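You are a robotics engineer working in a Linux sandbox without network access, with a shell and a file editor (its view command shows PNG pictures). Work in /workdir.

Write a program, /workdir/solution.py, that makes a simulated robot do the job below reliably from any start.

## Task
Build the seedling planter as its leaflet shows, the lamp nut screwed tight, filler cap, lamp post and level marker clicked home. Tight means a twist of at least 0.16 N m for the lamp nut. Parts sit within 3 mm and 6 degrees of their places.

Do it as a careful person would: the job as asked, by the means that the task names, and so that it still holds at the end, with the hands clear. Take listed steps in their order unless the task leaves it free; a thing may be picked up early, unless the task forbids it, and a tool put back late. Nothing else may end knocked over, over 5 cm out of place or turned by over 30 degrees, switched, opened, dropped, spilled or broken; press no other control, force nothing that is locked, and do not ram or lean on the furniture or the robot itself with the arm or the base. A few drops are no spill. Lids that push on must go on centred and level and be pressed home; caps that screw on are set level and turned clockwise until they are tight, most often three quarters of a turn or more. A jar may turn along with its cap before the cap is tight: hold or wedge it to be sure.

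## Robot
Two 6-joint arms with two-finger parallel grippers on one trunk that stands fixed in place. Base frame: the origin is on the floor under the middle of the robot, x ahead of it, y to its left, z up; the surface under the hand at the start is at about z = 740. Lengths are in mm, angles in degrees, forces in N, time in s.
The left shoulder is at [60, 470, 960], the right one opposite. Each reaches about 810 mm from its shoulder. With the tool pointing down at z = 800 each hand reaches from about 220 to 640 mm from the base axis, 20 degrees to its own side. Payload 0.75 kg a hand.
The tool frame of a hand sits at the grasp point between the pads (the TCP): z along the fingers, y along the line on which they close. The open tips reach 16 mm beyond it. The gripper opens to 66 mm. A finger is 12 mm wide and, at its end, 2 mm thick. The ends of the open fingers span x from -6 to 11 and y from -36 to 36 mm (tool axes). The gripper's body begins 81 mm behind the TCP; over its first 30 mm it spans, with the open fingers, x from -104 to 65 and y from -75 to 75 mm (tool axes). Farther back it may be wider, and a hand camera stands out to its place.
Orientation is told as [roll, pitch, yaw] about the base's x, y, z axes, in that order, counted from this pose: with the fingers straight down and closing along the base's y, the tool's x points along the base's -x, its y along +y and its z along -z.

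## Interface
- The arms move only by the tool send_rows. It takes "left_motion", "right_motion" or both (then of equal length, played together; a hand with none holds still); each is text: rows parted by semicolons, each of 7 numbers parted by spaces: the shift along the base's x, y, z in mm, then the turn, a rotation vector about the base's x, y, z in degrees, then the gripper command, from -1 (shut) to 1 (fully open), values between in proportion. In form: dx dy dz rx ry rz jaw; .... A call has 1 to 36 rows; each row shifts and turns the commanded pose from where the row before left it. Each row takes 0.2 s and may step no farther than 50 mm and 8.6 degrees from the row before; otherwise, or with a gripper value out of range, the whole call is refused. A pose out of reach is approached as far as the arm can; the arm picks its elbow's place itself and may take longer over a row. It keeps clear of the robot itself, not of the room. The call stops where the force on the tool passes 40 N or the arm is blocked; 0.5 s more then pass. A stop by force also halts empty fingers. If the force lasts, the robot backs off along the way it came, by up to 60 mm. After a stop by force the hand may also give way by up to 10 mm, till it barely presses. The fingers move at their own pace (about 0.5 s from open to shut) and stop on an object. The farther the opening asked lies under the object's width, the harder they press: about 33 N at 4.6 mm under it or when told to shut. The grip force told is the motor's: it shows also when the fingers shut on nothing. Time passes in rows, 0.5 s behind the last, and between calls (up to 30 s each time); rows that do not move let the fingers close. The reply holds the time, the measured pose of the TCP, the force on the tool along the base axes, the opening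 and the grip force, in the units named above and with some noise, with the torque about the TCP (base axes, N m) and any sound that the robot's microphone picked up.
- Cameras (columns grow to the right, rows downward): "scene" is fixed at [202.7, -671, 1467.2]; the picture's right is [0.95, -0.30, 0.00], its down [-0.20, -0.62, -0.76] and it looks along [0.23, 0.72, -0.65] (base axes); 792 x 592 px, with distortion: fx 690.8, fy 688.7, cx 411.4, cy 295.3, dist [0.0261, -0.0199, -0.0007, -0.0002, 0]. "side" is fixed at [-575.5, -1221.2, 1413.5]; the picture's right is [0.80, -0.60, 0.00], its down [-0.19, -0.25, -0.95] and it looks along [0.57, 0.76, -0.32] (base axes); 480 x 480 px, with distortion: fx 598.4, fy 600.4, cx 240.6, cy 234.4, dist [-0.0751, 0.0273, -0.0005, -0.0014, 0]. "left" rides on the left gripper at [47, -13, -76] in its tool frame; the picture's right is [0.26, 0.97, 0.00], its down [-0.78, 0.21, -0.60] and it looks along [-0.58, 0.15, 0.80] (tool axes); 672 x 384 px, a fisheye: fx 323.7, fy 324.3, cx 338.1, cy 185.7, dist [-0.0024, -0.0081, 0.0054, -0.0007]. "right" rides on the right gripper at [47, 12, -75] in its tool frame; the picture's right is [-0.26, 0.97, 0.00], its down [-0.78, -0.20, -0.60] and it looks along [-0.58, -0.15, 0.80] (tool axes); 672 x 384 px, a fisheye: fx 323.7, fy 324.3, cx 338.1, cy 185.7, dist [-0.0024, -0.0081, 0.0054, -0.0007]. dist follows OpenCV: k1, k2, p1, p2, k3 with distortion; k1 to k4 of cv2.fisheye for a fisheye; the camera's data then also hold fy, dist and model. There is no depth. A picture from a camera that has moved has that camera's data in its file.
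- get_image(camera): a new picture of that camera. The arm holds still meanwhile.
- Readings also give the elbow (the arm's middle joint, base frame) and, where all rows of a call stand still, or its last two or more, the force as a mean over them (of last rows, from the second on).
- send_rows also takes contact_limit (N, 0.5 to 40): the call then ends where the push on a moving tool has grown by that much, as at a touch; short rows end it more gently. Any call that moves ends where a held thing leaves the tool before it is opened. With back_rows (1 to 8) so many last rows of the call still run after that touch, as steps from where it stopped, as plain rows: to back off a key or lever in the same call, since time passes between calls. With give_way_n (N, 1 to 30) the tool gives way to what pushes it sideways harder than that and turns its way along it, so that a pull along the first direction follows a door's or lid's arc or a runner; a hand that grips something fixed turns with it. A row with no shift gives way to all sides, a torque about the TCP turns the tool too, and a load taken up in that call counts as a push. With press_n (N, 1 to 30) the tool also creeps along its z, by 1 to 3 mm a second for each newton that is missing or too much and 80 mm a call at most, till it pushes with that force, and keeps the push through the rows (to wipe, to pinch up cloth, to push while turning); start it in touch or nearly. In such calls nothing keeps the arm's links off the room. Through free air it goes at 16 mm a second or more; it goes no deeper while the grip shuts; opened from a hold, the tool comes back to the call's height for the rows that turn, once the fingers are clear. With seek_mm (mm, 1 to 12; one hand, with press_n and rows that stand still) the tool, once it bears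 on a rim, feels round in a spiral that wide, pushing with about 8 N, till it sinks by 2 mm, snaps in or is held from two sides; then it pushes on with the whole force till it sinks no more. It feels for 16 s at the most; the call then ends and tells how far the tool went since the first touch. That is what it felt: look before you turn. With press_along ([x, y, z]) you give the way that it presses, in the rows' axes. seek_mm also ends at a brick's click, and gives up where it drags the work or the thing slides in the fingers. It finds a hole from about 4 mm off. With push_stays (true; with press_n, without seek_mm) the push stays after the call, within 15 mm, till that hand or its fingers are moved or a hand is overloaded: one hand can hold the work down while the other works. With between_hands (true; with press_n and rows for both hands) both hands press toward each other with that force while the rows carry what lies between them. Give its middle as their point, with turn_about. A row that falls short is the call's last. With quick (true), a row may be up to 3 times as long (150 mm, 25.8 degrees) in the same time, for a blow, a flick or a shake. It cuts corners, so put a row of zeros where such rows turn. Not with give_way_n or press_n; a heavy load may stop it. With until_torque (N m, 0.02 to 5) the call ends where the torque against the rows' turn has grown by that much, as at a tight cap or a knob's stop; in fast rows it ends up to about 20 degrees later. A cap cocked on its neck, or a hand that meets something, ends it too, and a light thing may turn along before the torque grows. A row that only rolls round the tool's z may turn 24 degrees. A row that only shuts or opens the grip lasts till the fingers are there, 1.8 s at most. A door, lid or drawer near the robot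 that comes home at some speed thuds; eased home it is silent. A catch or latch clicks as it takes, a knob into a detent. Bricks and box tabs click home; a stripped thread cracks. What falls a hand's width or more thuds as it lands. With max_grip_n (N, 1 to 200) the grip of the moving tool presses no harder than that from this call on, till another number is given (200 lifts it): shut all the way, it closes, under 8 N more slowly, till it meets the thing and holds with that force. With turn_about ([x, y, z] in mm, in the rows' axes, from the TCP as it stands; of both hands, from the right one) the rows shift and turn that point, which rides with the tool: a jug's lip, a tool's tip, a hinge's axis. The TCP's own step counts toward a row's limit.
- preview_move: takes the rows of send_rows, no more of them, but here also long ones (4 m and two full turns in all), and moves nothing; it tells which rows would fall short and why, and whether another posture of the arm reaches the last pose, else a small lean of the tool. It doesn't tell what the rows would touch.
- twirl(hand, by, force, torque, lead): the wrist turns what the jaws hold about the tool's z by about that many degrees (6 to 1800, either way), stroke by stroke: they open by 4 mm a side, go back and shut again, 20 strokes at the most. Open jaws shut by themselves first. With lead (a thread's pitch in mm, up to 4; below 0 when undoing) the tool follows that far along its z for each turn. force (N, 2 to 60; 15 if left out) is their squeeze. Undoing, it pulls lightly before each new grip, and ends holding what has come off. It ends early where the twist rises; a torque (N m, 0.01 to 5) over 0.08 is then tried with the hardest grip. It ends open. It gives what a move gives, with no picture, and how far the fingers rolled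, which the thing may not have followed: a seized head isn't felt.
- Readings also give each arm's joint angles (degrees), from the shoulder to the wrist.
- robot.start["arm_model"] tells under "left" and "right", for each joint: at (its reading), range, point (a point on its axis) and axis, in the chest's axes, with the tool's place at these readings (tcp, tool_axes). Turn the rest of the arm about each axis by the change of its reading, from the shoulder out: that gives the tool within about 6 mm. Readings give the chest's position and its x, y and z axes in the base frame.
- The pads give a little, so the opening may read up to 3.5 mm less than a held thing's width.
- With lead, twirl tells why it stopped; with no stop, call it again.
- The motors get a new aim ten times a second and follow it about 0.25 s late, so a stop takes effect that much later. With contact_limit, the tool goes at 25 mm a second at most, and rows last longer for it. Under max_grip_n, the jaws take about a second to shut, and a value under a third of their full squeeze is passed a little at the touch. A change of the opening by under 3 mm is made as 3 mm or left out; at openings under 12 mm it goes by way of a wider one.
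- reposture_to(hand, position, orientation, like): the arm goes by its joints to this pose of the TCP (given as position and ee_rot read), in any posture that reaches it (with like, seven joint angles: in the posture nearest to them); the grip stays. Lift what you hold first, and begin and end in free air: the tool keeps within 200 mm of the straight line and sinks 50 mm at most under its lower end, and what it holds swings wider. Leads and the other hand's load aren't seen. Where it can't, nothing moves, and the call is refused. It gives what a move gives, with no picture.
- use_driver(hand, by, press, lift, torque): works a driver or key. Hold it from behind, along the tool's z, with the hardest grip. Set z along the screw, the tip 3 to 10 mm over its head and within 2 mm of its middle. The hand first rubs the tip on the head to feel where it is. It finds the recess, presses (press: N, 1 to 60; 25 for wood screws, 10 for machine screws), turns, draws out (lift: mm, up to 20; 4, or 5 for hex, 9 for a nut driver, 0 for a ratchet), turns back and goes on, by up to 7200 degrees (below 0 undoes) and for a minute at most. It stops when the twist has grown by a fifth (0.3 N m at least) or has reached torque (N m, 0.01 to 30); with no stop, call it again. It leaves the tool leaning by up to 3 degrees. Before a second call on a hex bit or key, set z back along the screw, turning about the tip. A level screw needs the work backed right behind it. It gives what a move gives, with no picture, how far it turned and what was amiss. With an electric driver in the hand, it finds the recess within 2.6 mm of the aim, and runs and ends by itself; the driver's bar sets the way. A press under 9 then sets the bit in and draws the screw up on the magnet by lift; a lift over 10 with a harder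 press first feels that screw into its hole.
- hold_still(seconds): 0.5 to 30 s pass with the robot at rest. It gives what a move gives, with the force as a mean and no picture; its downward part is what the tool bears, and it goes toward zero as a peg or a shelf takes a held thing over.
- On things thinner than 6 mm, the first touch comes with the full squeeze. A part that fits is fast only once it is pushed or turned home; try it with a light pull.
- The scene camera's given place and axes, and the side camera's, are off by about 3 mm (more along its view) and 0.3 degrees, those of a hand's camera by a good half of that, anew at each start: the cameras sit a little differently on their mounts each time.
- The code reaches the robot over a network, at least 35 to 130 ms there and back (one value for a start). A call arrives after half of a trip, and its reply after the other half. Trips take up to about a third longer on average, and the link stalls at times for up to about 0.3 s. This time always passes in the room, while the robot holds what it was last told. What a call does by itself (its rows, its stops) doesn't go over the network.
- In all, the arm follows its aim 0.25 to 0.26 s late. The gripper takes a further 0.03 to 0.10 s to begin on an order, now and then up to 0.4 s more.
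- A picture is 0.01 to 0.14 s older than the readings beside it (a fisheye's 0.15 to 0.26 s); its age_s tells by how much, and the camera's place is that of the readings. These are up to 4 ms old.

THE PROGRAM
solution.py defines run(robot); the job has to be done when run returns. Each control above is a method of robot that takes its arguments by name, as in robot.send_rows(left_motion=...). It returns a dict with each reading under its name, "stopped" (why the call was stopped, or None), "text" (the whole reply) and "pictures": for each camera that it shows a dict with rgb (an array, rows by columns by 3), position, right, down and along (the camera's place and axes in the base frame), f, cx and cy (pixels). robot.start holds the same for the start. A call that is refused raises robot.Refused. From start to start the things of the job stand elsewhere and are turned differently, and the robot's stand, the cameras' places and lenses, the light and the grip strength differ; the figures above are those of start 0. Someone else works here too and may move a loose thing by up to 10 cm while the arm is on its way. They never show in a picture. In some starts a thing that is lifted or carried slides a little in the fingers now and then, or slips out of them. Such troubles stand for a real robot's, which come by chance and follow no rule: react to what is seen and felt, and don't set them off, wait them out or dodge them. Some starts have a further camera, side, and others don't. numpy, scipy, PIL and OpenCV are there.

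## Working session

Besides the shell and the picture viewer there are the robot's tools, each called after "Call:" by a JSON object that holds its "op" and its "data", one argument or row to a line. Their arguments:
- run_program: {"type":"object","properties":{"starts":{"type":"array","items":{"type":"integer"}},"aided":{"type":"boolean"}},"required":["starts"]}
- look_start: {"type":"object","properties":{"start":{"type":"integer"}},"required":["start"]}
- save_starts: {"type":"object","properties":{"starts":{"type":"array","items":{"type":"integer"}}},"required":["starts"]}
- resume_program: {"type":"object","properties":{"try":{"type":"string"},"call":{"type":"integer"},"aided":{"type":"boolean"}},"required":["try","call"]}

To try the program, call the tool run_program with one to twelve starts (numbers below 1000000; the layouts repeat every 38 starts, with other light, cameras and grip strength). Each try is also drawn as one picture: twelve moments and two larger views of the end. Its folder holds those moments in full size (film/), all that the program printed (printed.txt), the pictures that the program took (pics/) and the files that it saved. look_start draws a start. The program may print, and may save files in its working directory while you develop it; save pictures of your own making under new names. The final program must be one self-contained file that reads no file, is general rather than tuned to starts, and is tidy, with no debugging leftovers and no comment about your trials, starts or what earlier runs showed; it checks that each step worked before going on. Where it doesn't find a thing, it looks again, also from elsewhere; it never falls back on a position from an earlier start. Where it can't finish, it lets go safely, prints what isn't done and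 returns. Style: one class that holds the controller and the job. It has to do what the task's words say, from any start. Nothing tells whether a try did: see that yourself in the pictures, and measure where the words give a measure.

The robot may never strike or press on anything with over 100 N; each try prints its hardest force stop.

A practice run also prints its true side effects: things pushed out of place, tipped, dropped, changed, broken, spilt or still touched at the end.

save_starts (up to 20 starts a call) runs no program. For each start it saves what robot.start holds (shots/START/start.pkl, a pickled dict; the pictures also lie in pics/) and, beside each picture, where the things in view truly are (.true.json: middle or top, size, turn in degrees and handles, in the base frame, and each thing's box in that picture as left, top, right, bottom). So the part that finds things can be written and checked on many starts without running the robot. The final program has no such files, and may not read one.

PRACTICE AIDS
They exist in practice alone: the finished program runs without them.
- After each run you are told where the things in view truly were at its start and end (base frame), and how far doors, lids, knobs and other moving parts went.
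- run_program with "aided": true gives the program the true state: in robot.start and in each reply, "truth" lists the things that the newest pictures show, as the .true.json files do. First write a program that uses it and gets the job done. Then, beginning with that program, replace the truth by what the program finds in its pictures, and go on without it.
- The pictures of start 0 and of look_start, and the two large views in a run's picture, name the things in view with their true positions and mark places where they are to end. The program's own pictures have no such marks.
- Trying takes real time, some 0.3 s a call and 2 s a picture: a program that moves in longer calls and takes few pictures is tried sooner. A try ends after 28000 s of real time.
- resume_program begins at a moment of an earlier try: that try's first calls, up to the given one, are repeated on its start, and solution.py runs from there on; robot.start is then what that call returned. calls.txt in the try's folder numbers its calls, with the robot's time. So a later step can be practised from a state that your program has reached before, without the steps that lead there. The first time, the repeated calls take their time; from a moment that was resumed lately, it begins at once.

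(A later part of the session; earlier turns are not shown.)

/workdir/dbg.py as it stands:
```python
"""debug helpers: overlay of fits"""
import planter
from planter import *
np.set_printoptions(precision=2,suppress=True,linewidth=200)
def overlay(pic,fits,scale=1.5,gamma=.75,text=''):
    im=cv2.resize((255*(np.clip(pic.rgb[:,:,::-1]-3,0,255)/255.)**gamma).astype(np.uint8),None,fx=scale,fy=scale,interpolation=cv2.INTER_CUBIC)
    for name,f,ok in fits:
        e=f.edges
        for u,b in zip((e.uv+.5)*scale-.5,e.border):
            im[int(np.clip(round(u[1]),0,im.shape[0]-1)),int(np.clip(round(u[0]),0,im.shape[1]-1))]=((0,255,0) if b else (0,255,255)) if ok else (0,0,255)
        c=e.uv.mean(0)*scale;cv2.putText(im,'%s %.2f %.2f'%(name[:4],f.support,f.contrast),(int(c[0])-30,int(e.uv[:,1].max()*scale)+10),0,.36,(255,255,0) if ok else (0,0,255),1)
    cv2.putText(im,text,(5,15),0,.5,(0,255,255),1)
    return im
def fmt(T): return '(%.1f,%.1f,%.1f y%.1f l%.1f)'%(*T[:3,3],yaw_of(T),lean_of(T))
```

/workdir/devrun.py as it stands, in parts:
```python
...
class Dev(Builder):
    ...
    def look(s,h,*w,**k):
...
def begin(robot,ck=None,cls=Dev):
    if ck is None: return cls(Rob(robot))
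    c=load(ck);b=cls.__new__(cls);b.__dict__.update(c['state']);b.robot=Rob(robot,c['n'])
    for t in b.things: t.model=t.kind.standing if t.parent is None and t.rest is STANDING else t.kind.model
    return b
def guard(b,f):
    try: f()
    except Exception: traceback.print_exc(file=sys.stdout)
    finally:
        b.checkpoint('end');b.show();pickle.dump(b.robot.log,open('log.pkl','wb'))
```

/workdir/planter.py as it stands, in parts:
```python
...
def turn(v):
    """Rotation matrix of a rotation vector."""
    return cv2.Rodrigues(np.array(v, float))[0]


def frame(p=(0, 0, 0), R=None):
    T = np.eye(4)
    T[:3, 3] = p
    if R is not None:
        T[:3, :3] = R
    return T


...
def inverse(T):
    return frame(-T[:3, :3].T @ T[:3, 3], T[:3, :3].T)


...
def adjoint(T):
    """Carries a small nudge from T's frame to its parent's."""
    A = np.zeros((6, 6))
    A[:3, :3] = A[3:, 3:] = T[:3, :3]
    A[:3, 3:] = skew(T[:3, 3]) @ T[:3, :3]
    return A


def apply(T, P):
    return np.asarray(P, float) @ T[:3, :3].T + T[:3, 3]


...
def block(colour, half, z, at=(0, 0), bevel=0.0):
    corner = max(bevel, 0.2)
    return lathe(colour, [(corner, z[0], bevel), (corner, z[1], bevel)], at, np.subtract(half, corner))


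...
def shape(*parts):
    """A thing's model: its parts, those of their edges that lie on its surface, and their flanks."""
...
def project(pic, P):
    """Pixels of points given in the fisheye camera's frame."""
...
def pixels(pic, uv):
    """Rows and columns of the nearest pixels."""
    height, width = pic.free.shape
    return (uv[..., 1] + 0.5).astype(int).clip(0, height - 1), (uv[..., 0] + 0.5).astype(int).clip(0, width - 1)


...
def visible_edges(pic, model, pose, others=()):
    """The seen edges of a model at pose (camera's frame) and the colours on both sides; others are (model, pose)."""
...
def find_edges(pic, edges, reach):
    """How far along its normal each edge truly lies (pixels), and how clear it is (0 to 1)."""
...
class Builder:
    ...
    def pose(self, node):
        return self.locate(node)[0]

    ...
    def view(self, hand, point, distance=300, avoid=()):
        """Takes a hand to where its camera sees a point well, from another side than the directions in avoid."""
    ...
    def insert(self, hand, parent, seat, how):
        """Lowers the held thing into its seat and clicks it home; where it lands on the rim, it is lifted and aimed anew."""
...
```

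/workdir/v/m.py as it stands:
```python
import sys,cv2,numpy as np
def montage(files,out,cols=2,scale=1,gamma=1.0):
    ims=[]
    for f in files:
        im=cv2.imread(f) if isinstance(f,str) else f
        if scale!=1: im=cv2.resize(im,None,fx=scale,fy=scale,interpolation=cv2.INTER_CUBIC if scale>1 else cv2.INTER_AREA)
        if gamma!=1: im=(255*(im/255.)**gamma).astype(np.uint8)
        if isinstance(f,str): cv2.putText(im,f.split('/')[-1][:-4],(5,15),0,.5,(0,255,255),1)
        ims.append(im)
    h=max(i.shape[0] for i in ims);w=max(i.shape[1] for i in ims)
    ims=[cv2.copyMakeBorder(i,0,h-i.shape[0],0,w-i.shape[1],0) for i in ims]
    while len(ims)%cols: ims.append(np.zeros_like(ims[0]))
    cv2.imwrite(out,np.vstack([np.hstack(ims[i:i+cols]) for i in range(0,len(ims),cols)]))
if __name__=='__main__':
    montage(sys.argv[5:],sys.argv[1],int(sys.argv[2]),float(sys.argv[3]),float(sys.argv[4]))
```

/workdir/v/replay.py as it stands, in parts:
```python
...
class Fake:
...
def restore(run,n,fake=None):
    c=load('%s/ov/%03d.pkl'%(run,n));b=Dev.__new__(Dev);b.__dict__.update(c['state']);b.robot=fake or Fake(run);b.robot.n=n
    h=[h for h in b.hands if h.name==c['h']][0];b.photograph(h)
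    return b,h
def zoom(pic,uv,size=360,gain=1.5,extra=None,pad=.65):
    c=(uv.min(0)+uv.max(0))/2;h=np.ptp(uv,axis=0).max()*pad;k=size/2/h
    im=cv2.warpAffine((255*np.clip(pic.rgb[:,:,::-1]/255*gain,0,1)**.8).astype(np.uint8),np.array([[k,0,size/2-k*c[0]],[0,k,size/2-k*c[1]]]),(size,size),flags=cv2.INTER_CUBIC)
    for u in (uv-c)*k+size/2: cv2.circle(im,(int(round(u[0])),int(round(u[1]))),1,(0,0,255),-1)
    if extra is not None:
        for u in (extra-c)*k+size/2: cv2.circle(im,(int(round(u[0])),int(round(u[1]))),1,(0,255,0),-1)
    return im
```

View /workdir/v/a.png

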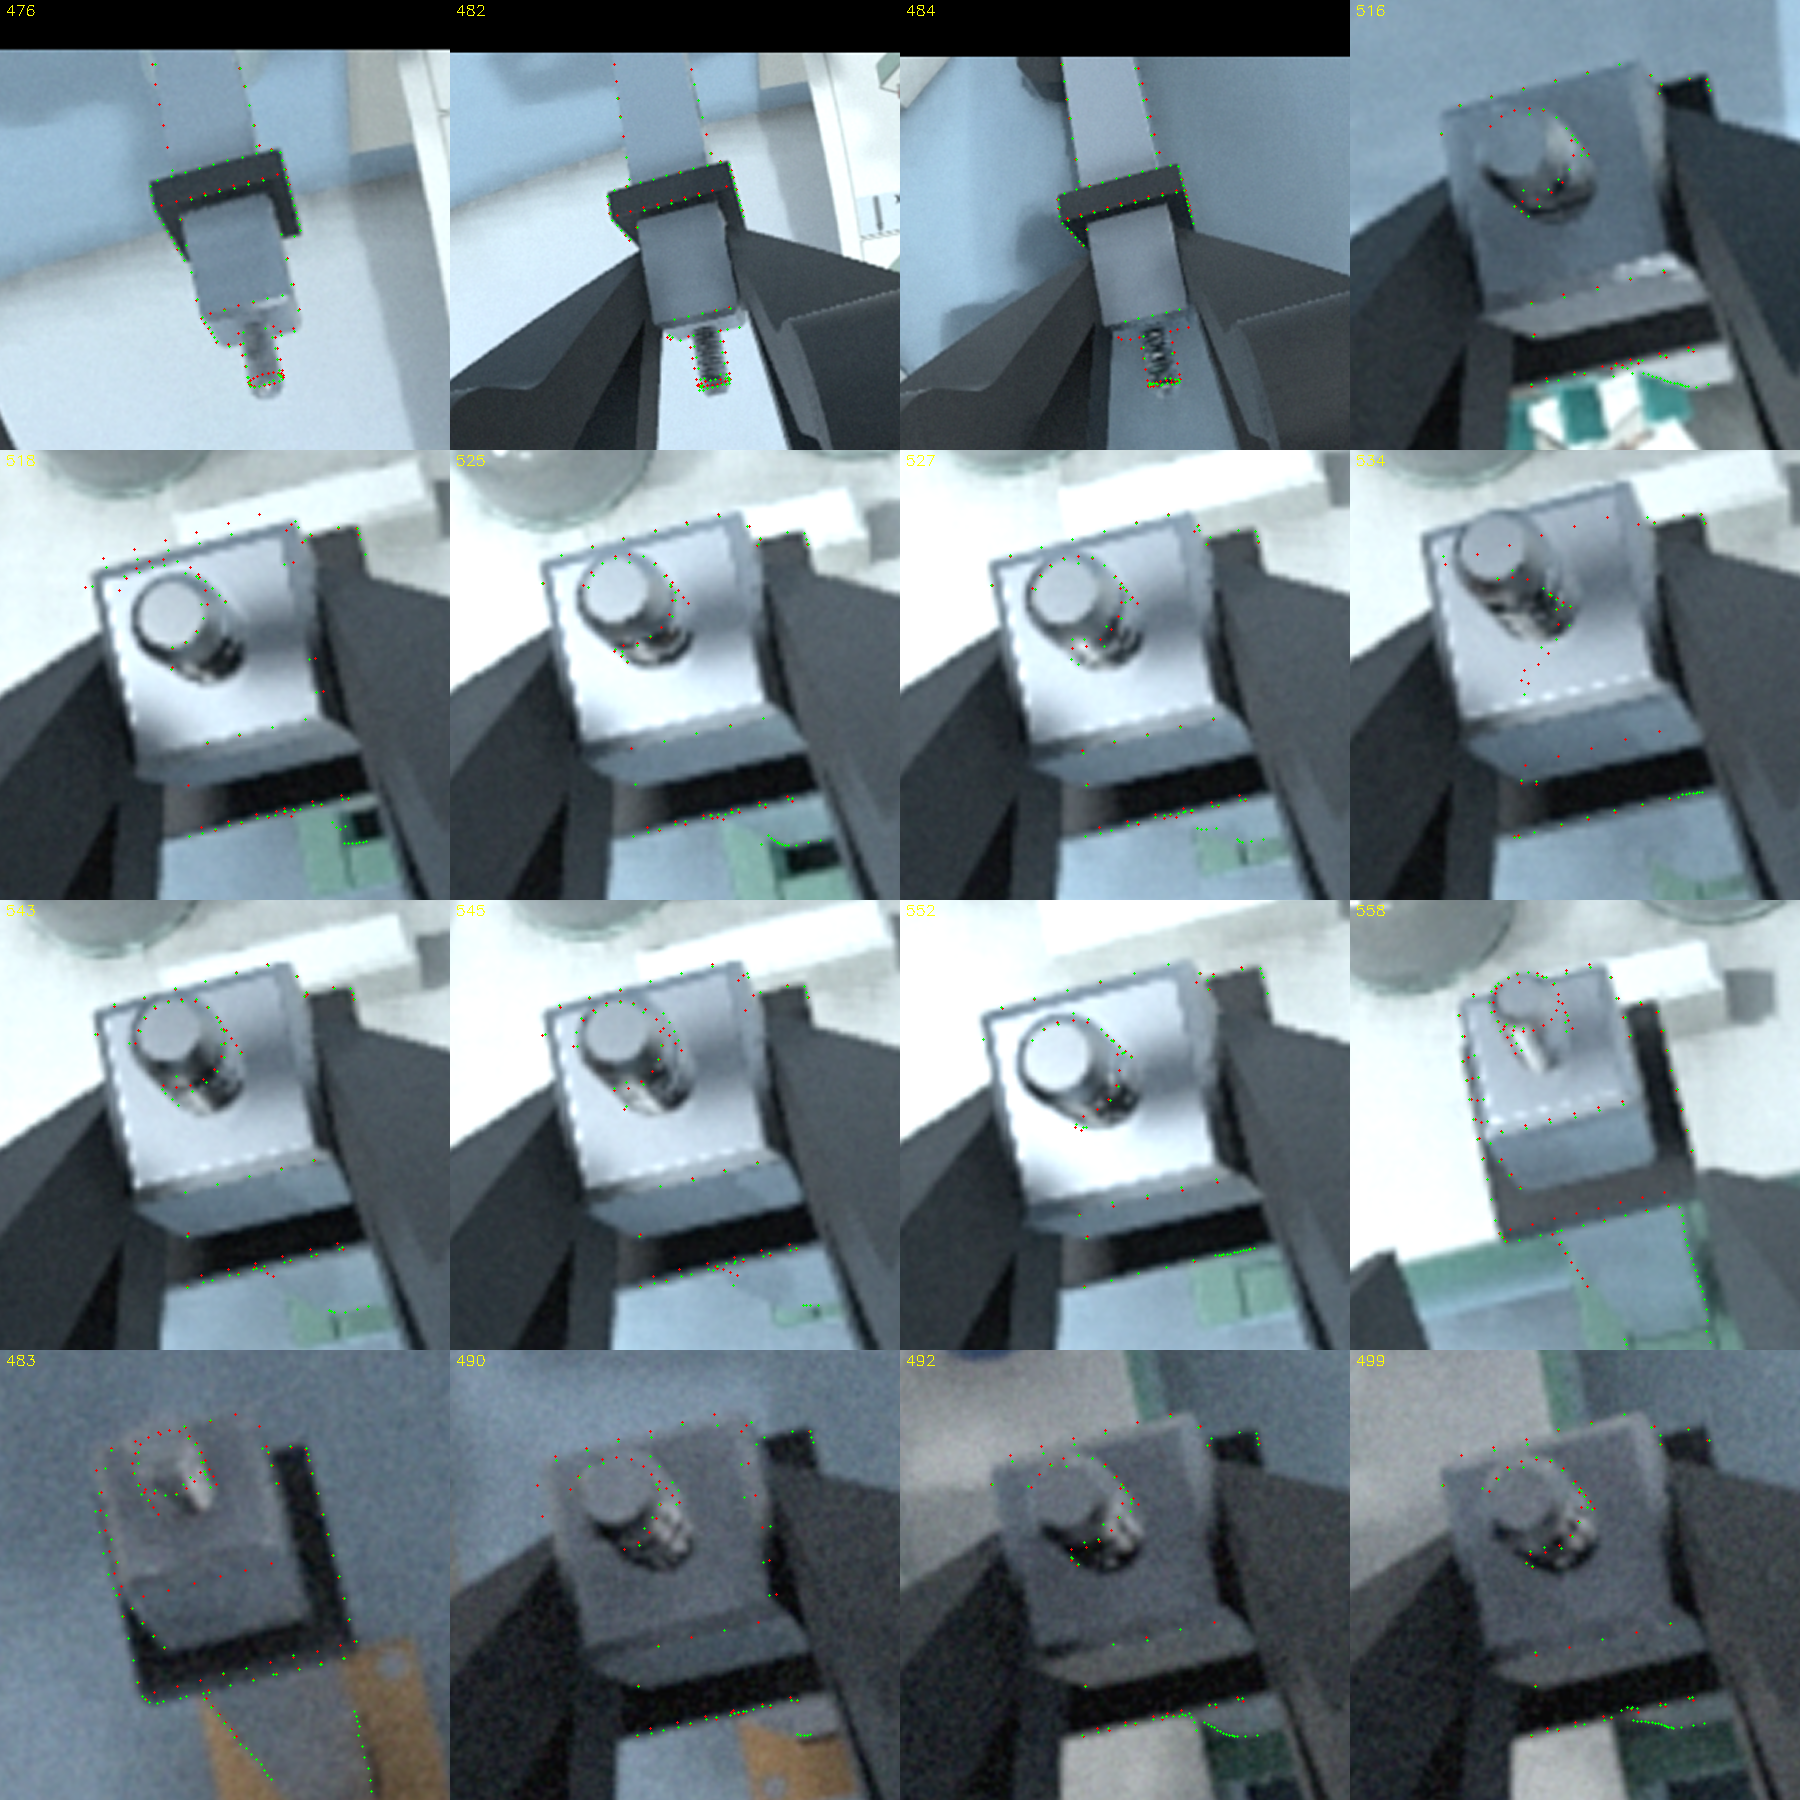

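```bash
cd /workdir && awk '/#481 CHECK/,/#505 CHECK/' runs/028_start12/printed.txt | cut -c1-190 | tail -22; ls runs/030_start15/*.pkl; cat > solution.py <<'E'
import sys;sys.path.insert(0,'/workdir')
from devrun import *
def run(robot):
    b=begin(robot,'/workdir/runs/030_start15/ck_508.pkl')
    def go():
        h=b.hands[1];h.opening=66;S=[]
        for far in (220,250,280,300,330):
            S.append(b.view(h,np.array([430,-310,750.]),far,S));b.look(h)
    guard(b,go)
E
head -3 runs/030_start15/calls.txt; tail -2 runs/030_start15/calls.txt
```

```text
#488  grip 0 gap 15.0 F 33.0
#489    drive r 4 mv [-0.  -2.1 -3.1  2.1  4.8 -2.7] err [-0.    0.06  0.19  0.39 -0.46 -0.28] tcp [ 0.   1.3 -1.5] C F[-0.2, -1.0, -8.5] gap 15.0
#490  look r post[0.53/0.84/43] d=[-0.7 -0.4  0.2 -0.1  0.1 -0.2]
#491    drive r 15 mv [ 44.5 -15.9  20.  -21.2  17.6  49.3] err [-0.   -0.02  0.18  0.12 -0.31  0.19] tcp [-0.5  0.4 -1. ] 
#492  look r post[] d=[-0.2  0.1 -1.1  0.   0.1 -0. ] trough[0.38/0.65/85] d=[-0.   0.4  0.1 -0.  -0.   0. ] deck[1.00/0.97/69] d=[-0.1  0.4  0.1 -0.  -0.  -0. ]
#493    drive r 4 mv [-5.2 -2.2  2.7  8.6 -6.2 -5.6] err [ 0.1  -0.14 -0.13 -0.43  0.15  0.19] tcp [0.4 0.2 2.5] 
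#494    drive r 1 mv [-0.1  0.1  0.1  0.4 -0.2 -0.2] err [ 0.04 -0.15 -0.09 -0.26  0.04  0.05] tcp [0.4 0.2 2.2] 
#495    drive r 1 mv [-0.   0.2  0.1  0.3 -0.  -0.1] err [ 0.08 -0.14 -0.01 -0.55 -0.1   0.28] tcp [0.7 0.3 2.1] 
#496    drive r 1 mv [-0.1  0.1  0.   0.5  0.1 -0.3] err [ 0.05 -0.13 -0.   -0.54 -0.12  0.26] tcp [0.9 0.2 2. ] 
#497    drive r 1 mv [-0.   0.1  0.   0.5  0.1 -0.3] err [ 0.03 -0.1  -0.05 -0.53 -0.12  0.23] tcp [1.1 0.3 2. ] 
#498    drive r 12 mv [ 5.1  3.7 -0.7 -9.   4.4  7.3] err [-0.17  0.29  0.09  0.08 -0.3  -0.02] tcp [ 0.9 -0.3 -3.1] C F[-3.6, -13.8, -1.3] gap 15.0
#499  look r post[] d=[-0.  -0.2 -0.2 -0.  -0.  -0. ] trough[0.50/0.68/88] d=[-0.2  0.1  0.   0.   0.  -0. ] deck[1.00/0.93/66] d=[-0.2  0.1  0.   0.  -0.  -0. ]
#499  miss post [-3.3 -2.8 12.2 -0.5  0.9 -0.2]
#500    drive r 4 mv [ 0.1  1.1  1.8 -1.8 -2.3  2.8] err [ 0.22 -0.34 -0.36 -0.59  0.32 -0.1 ] tcp [0.5 1.6 6. ] C F[0.6, 2.8, 13.0] gap 15.0
   #501 send_rows   ['heard: snap']
#501    drive r 1 mv [0.  1.  0.4 0.9 0.1 0. ] err [ 0.03 -0.88 -0.39 -0.89 -0.08  0.14] tcp [ 2.8  2.4 11.6] C F[0.0, -2.1, 13.5] gap 15.0
#502    drive r 1 mv [ 0. -0. -0. -0. -0.  0.] err [ 0.   -0.   -0.01 -0.    0.05 -0.08] tcp [-0.  -0.1  0.1] C F[-3.0, -5.7, 7.3] gap 15.0
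#503  grip 25 gap 25.0 F 0.0
#504    drive r 5 mv [ 3.2 -4.6  0.   1.7  5.5 -0.9] err [ 0.15  0.11 -0.08  0.55  0.08  0.13] tcp [-2.3  1.  -1.5] C F[0.7, 0.3, -8.4] gap 25.0
#505  look r post[0.82/0.75/66] d=[ 0.6  0.1  0.1 -0.   0.4  0.8] trough[0.42/0.61/86] d=[ 0.2 -0.1  0.  -0.  -0.  -0. ] deck[1.00/0.95/56] d=[ 0.2 -0.1  0.   0.  -0.  -0. ]
#505  miss post [ 0.3  0.2  0.1 -0.   0.4  0.8]
#505 CHECKPOINT fit_in head t=885 real 1296
runs/030_start15/ck_474.pkl
runs/030_start15/ck_508.pkl
runs/030_start15/ck_558.pkl
runs/030_start15/ck_579.pkl
runs/030_start15/log.pkl
1 0.1 s get_image
2 0.2 s get_image
3 2.8 s get_image
578 953.5 s send_rows
579 953.6 s get_image
```

Call:
{"op": "resume_program", "data": {
  "try": "030_start15",
  "call": 508,
  "aided": true
}}

```text
start 15: the program ran to its end; ended at 868 s after 10 calls; force stops 0; side effects: none; picture: runs/031_start15/film.png
truly, at the start (base frame, mm): planter trough middle [594.0, 30.0, 771.0], turned -87.0 degrees; water pump middle [349.0, 102.0, 765.0], turned -63.0 degrees; level float middle [414.0, 68.0, 782.0], turned -115.0 degrees; planter deck middle [476.0, 294.0, 757.0], turned -4.0 degrees; net pot middle [373.0, 410.0, 760.0], turned -82.0 degrees; seedling plug middle [390.0, 489.0, 770.0], turned -67.0 degrees; grow dome middle [424.0, -368.0, 760.0], turned -94.0 degrees; net pot middle [501.0, 404.0, 760.0], turned -85.0 degrees; seedling plug middle [507.0, 465.0, 770.0], turned -40.0 degrees; grow dome middle [521.0, -398.0, 760.0], turned -119.0 degrees; net pot middle [678.0, 290.0, 760.0], turned -87.0 degrees; seedling plug middle [584.0, 510.0, 770.0], turned -18.0 degrees; grow dome middle [610.0, -362.0, 760.0], turned -88.0 degrees; net pot middle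 [670.0, 407.0, 760.0], turned -85.0 degrees; seedling plug middle [773.0, 405.0, 770.0], turned 32.0 degrees; grow dome middle [777.0, -300.0, 760.0], turned -66.0 degrees
truly, at the end (base frame, mm): planter trough middle [399.0, 6.0, 771.0], turned -179.0 degrees; level float middle [295.0, -7.0, 788.0], turned -114.0 degrees; planter deck middle [398.0, 24.0, 813.0], turned -179.0 degrees; net pot middle [293.0, 45.0, 794.0], turned -77.0 degrees; seedling plug middle [293.0, 45.0, 806.0], turned -64.0 degrees; grow dome middle [293.0, 45.0, 826.0], turned -97.0 degrees; net pot middle [363.0, 44.0, 794.0], turned -74.0 degrees; seedling plug middle [363.0, 44.0, 806.0], turned -27.0 degrees; grow dome middle [363.0, 45.0, 826.0], turned -119.0 degrees; net pot middle [504.0, 47.0, 794.0], turned -104.0 degrees; seedling plug middle [432.0, 45.0, 806.0], turned -13.0 degrees; grow dome middle [432.0, 45.0, 826.0], turned -90.0 degrees; net pot middle [432.0, 45.0, 794.0], turned -70.0 degrees; seedling plug middle [504.0, 47.0, 806.0], turned 31.0 degrees; grow dome middle [504.0, 48.0, 826.0], turned 26.0 degrees; grow lamp middle [512.0, -226.0, 751.0], turned 175.0 degrees
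#509    drive r 11 mv [ -6.2 -34.2  44.4 -55.5   7.8  14.6] err [-0.17 -0.29  0.52  0.25 -0.62 -0.02] tcp [-0.4 -0.7 -0.3] 
#510  look r  LOST post(497,-371)[0.22/0.37/116] LOST nut(442,-305)[0.16/0.15/58]
#511    drive r 15 mv [  3.7 -20.1  27.  -13.1 -18.5 -67.4] err [-0.09 -0.02  0.18  0.01 -0.52 -0.51] tcp [ 0.5  0.2 -0.5] 
#512  look r  +nut(451,-301)[0.67/0.50/58]
#513    drive r 15 mv [ -17.3   13.   -28.7   12.8   28.  -106. ] err [ 0.06  0.28  0.6  -0.24 -0.65  0.5 ] tcp [-1.1 -0.6 -4.8] 
#514  look r 
#515    drive r 15 mv [ -2.9  31.9 -50.6   8.3  31.  -83.1] err [ 0.06 -0.81  0.7  -0.09 -0.47  0.14] tcp [-0.6  0.1  3.5] 
#516  look r 
#517    drive r 10 mv [-20.6  -2.   11.8  15.2  -2.6  16.9] err [-0.05  0.37 -0.14 -0.14 -0.34 -0.28] tcp [ 1.3 -1.  -2.9] 
#518  look r 
#518 CHECKPOINT end t=868 real 129
trough(398.5,23.7,740.0 y-178.6 l0.2); deck(398.4,22.4,795.9 y-178.8 l0.1); head(508.5,-280.5,739.7 y175.4 l0.0); post(496.7,-370.7,747.7 y135.5 l88.5); pump(444.4,-3.1,745.9 y-178.6 l0.1); pot(502.0,46.6,774.1 y-178.8 l1.2); pot(293.3,42.2,775.0 y-178.8 l0.7); pot(432.9,44.8,774.9 y-178.8 l0.2); pot(362.8,43.6,774.6 y-178.8 l0.8); plug(293.7,42.7,776.2 y-178.8 l0.5); plug(432.8,44.9,776.3 y-178.9 l0.4); plug(502.6,46.3,776.3 y-178.8 l0.7); plug(362.8,43.8,776.2 y-178.8 l0.4); dome(293.0,42.7,806.1 y-178.9 l1.3); dome(432.3,44.8,806.6 y-178.9 l0.7); dome(362.4,43.9,806.4 y-178.8 l1.0); dome(503.4,45.8,806.2 y-178.8 l0.9); float(294.1,-9.4,746.4 y-178.6 l0.2); cap(503.8,-5.5,807.0 y-178.8 l0.2); nut(451.7,-301.1,739.9 y-0.0 l0.0); marker(294.5,-9.7,822.6 y-178.8 l1.0)
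left off [ 0.76  0.37 -0.4  -1.73  0.83  1.24] sag [ 0.   -0.01 -0.04  0.01  0.04  0.  ] shift [-0.75  0.74  0.2 ] lag [-0.08 -0.15 -0.09 -0.44 -0.31 -0.3   0.17  1.11  0.45  0.02  0.15  0.09]
right off [-0.66  0.1   0.52  2.28 -0.46 -3.35] sag [ 0.   -0.01 -0.07 -0.2  -0.22  0.  ] shift [ 1.15 -3.31  1.73] lag [-0.08 -0.16 -0.05 -0.66 -0.35 -0.3   0.11  1.21  0.37  0.12  0.14  0.14]
```

```bash
cd /workdir && python v/m.py v/a.png 2 1.3 1 runs/031_start15/ov/51[0248].jpg
```

```text
(no output)
```

View /workdir/v/a.png

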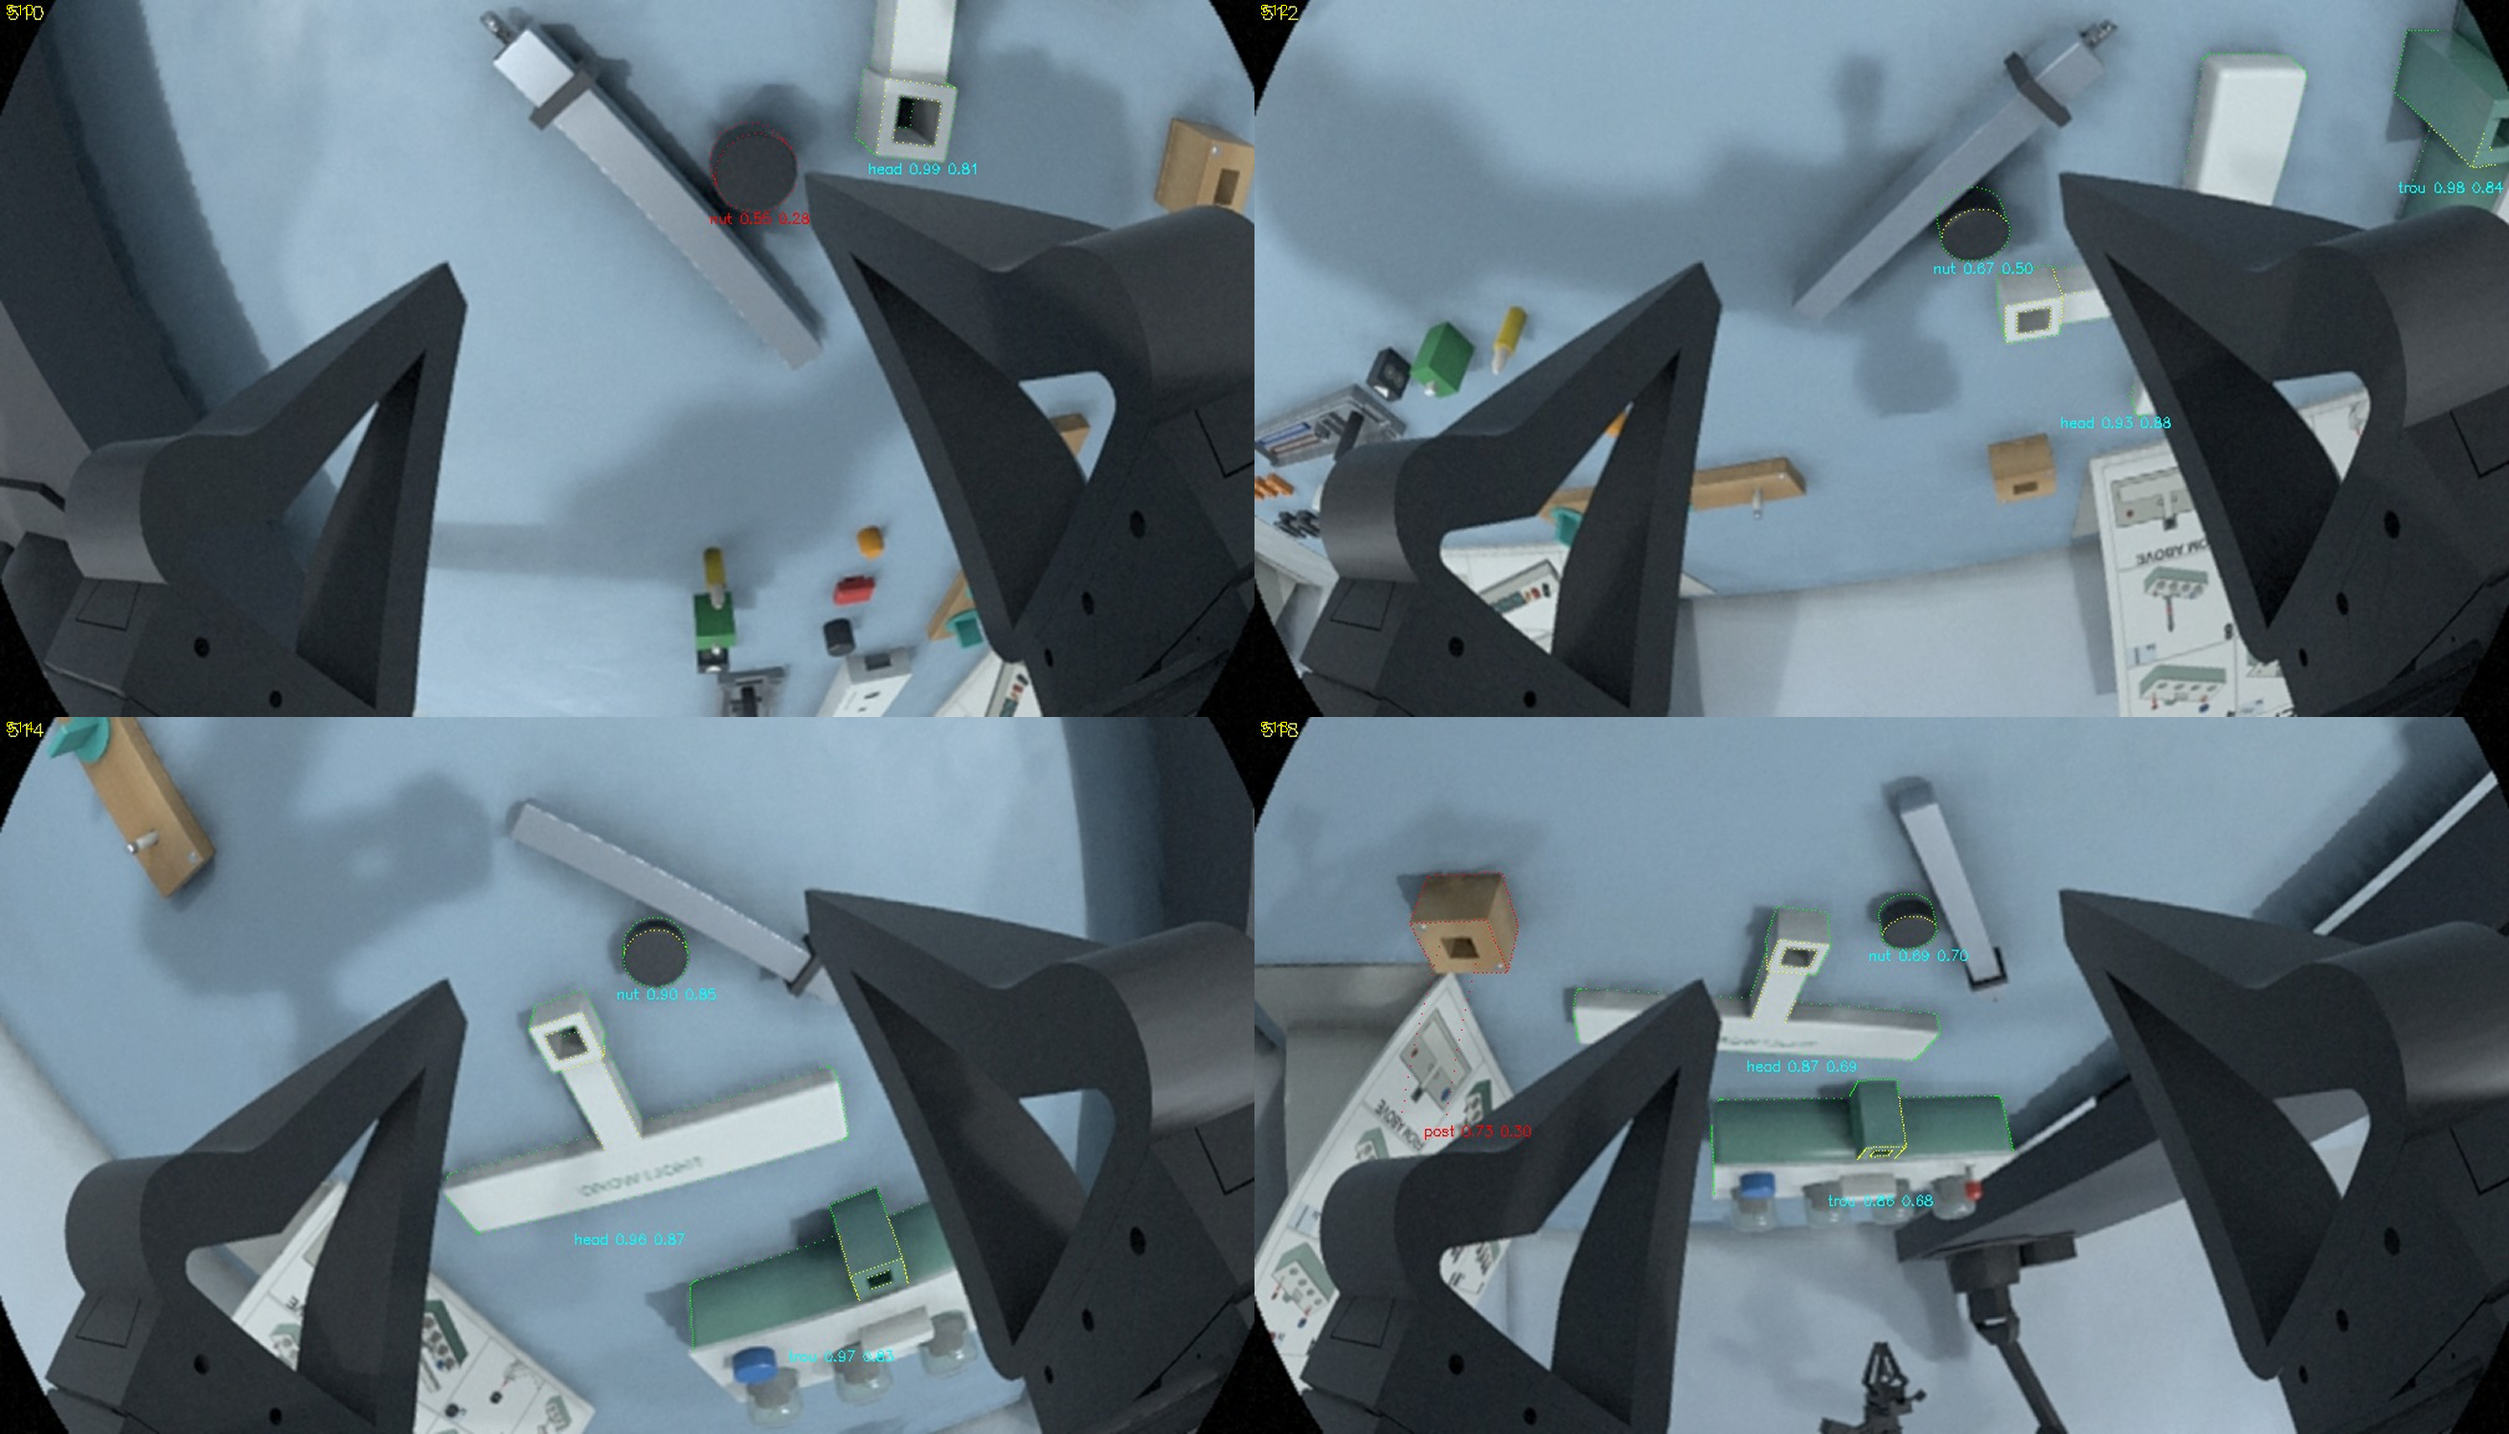

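```bash
cd /workdir && cat > v/t27.py <<'E'
import sys;sys.path.insert(0,'/workdir')
from v.replay import *
import v.m as M
run='runs/031_start15';F=Fake(run);ims=[]
def model(f,top=189.5): return shape(block('steel',(7.95,7.95),(f,175)),block('black',(11.6,11.6),(149.6,155)),rod('steel',2.9,(174,top)))
for n in (510,512,514,516,518):
    b,h=restore(run,n,F);t=b.the('post');cam=inverse(b.pose(h)@h.mount);pic=b.pic
    T0=b.pose(t);best=None
    for a in range(-16,17,4):
      for d in (-6,0,6):
        T=frame(apply(T0,[0,0,160]),turn((0,0,a*DEGREE)))@frame(-apply(T0,[0,0,160]))@T0@frame((0,d,0))
        A=adjoint(inverse(T)@frame(apply(T,[0,0,100])))*np.array([3,3,.5,.005,.005,.05])
        f=fit(pic,model(5),cam@T,A@A.T)
        if f and (best is None or f.support>best.support): best=f
    e=visible_edges(pic,model(5),best.pose);o,c=find_edges(pic,e,6)
    foot=(e.P[:,2]<5.5)&(abs(e.moves[:,2])>.4)&(c>.05);top=(e.P[:,2]>189)&(abs(e.moves[:,2])>.4)&(c>.05)
    P=apply(best.pose,np.c_[np.zeros((12,2)),np.linspace(20,140,12)]);ij=pixels(pic,project(pic,P));lin=pic.linear[ij]
    tint=np.log(np.linalg.solve(TO_TINT,lin.T).T)@TO_TINT.T
    print(n,'%.2f %.2f'%(best.support,best.contrast),fmt(inverse(cam)@best.pose),'foot',np.median(o[foot]/e.moves[foot,2]) if foot.any() else None,'top',np.median(o[top]/e.moves[top,2]) if top.any() else None,np.median(tint,0).round(3),pic.chance[(slice(None),*ij)].mean(1).round(2))
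    ims.append(zoom(pic,e.uv,600,1.3,extra=(e.uv+o[:,None]*e.normal)[c>.05],pad=.6))
M.montage(ims,'v/a.png',3)
E
OMP_NUM_THREADS=1 python v/t27.py
```

```text
510 0.66 0.41 (479.8,-389.6,747.7 y125.5 l88.4) foot 1.1208469015788312 top 0.2961738595467101 [-0.17  0.15 -0.03] [0.01 0.47 0.02 0.   0.   0.   0.   0.5  0.   0.  ]
512 0.60 0.90 (479.9,-389.7,747.7 y127.0 l88.4) foot 1.1450109843278464 top 0.5488345246612099 [-0.21  0.09 -0.03] [0.15 0.03 0.03 0.   0.   0.   0.01 0.77 0.   0.  ]
514 0.61 0.70 (479.4,-390.0,747.7 y125.9 l88.5) foot 1.0631269590067514 top None [-0.05  0.15 -0.03] [0.01 0.41 0.01 0.   0.   0.   0.   0.56 0.   0.  ]
516 0.70 0.33 (479.2,-389.9,747.6 y125.9 l88.6) foot 0.4672758727363812 top -1.7235805261551957 [ 0.59  0.39 -0.05] [0.   0.92 0.   0.02 0.   0.   0.   0.   0.03 0.  ]
518 0.81 0.71 (479.5,-389.3,747.6 y124.7 l88.5) foot -0.017819682155730685 top None [ 0.07  0.15 -0.03] [0.01 0.49 0.01 0.   0.   0.   0.   0.49 0.   0.  ]
```

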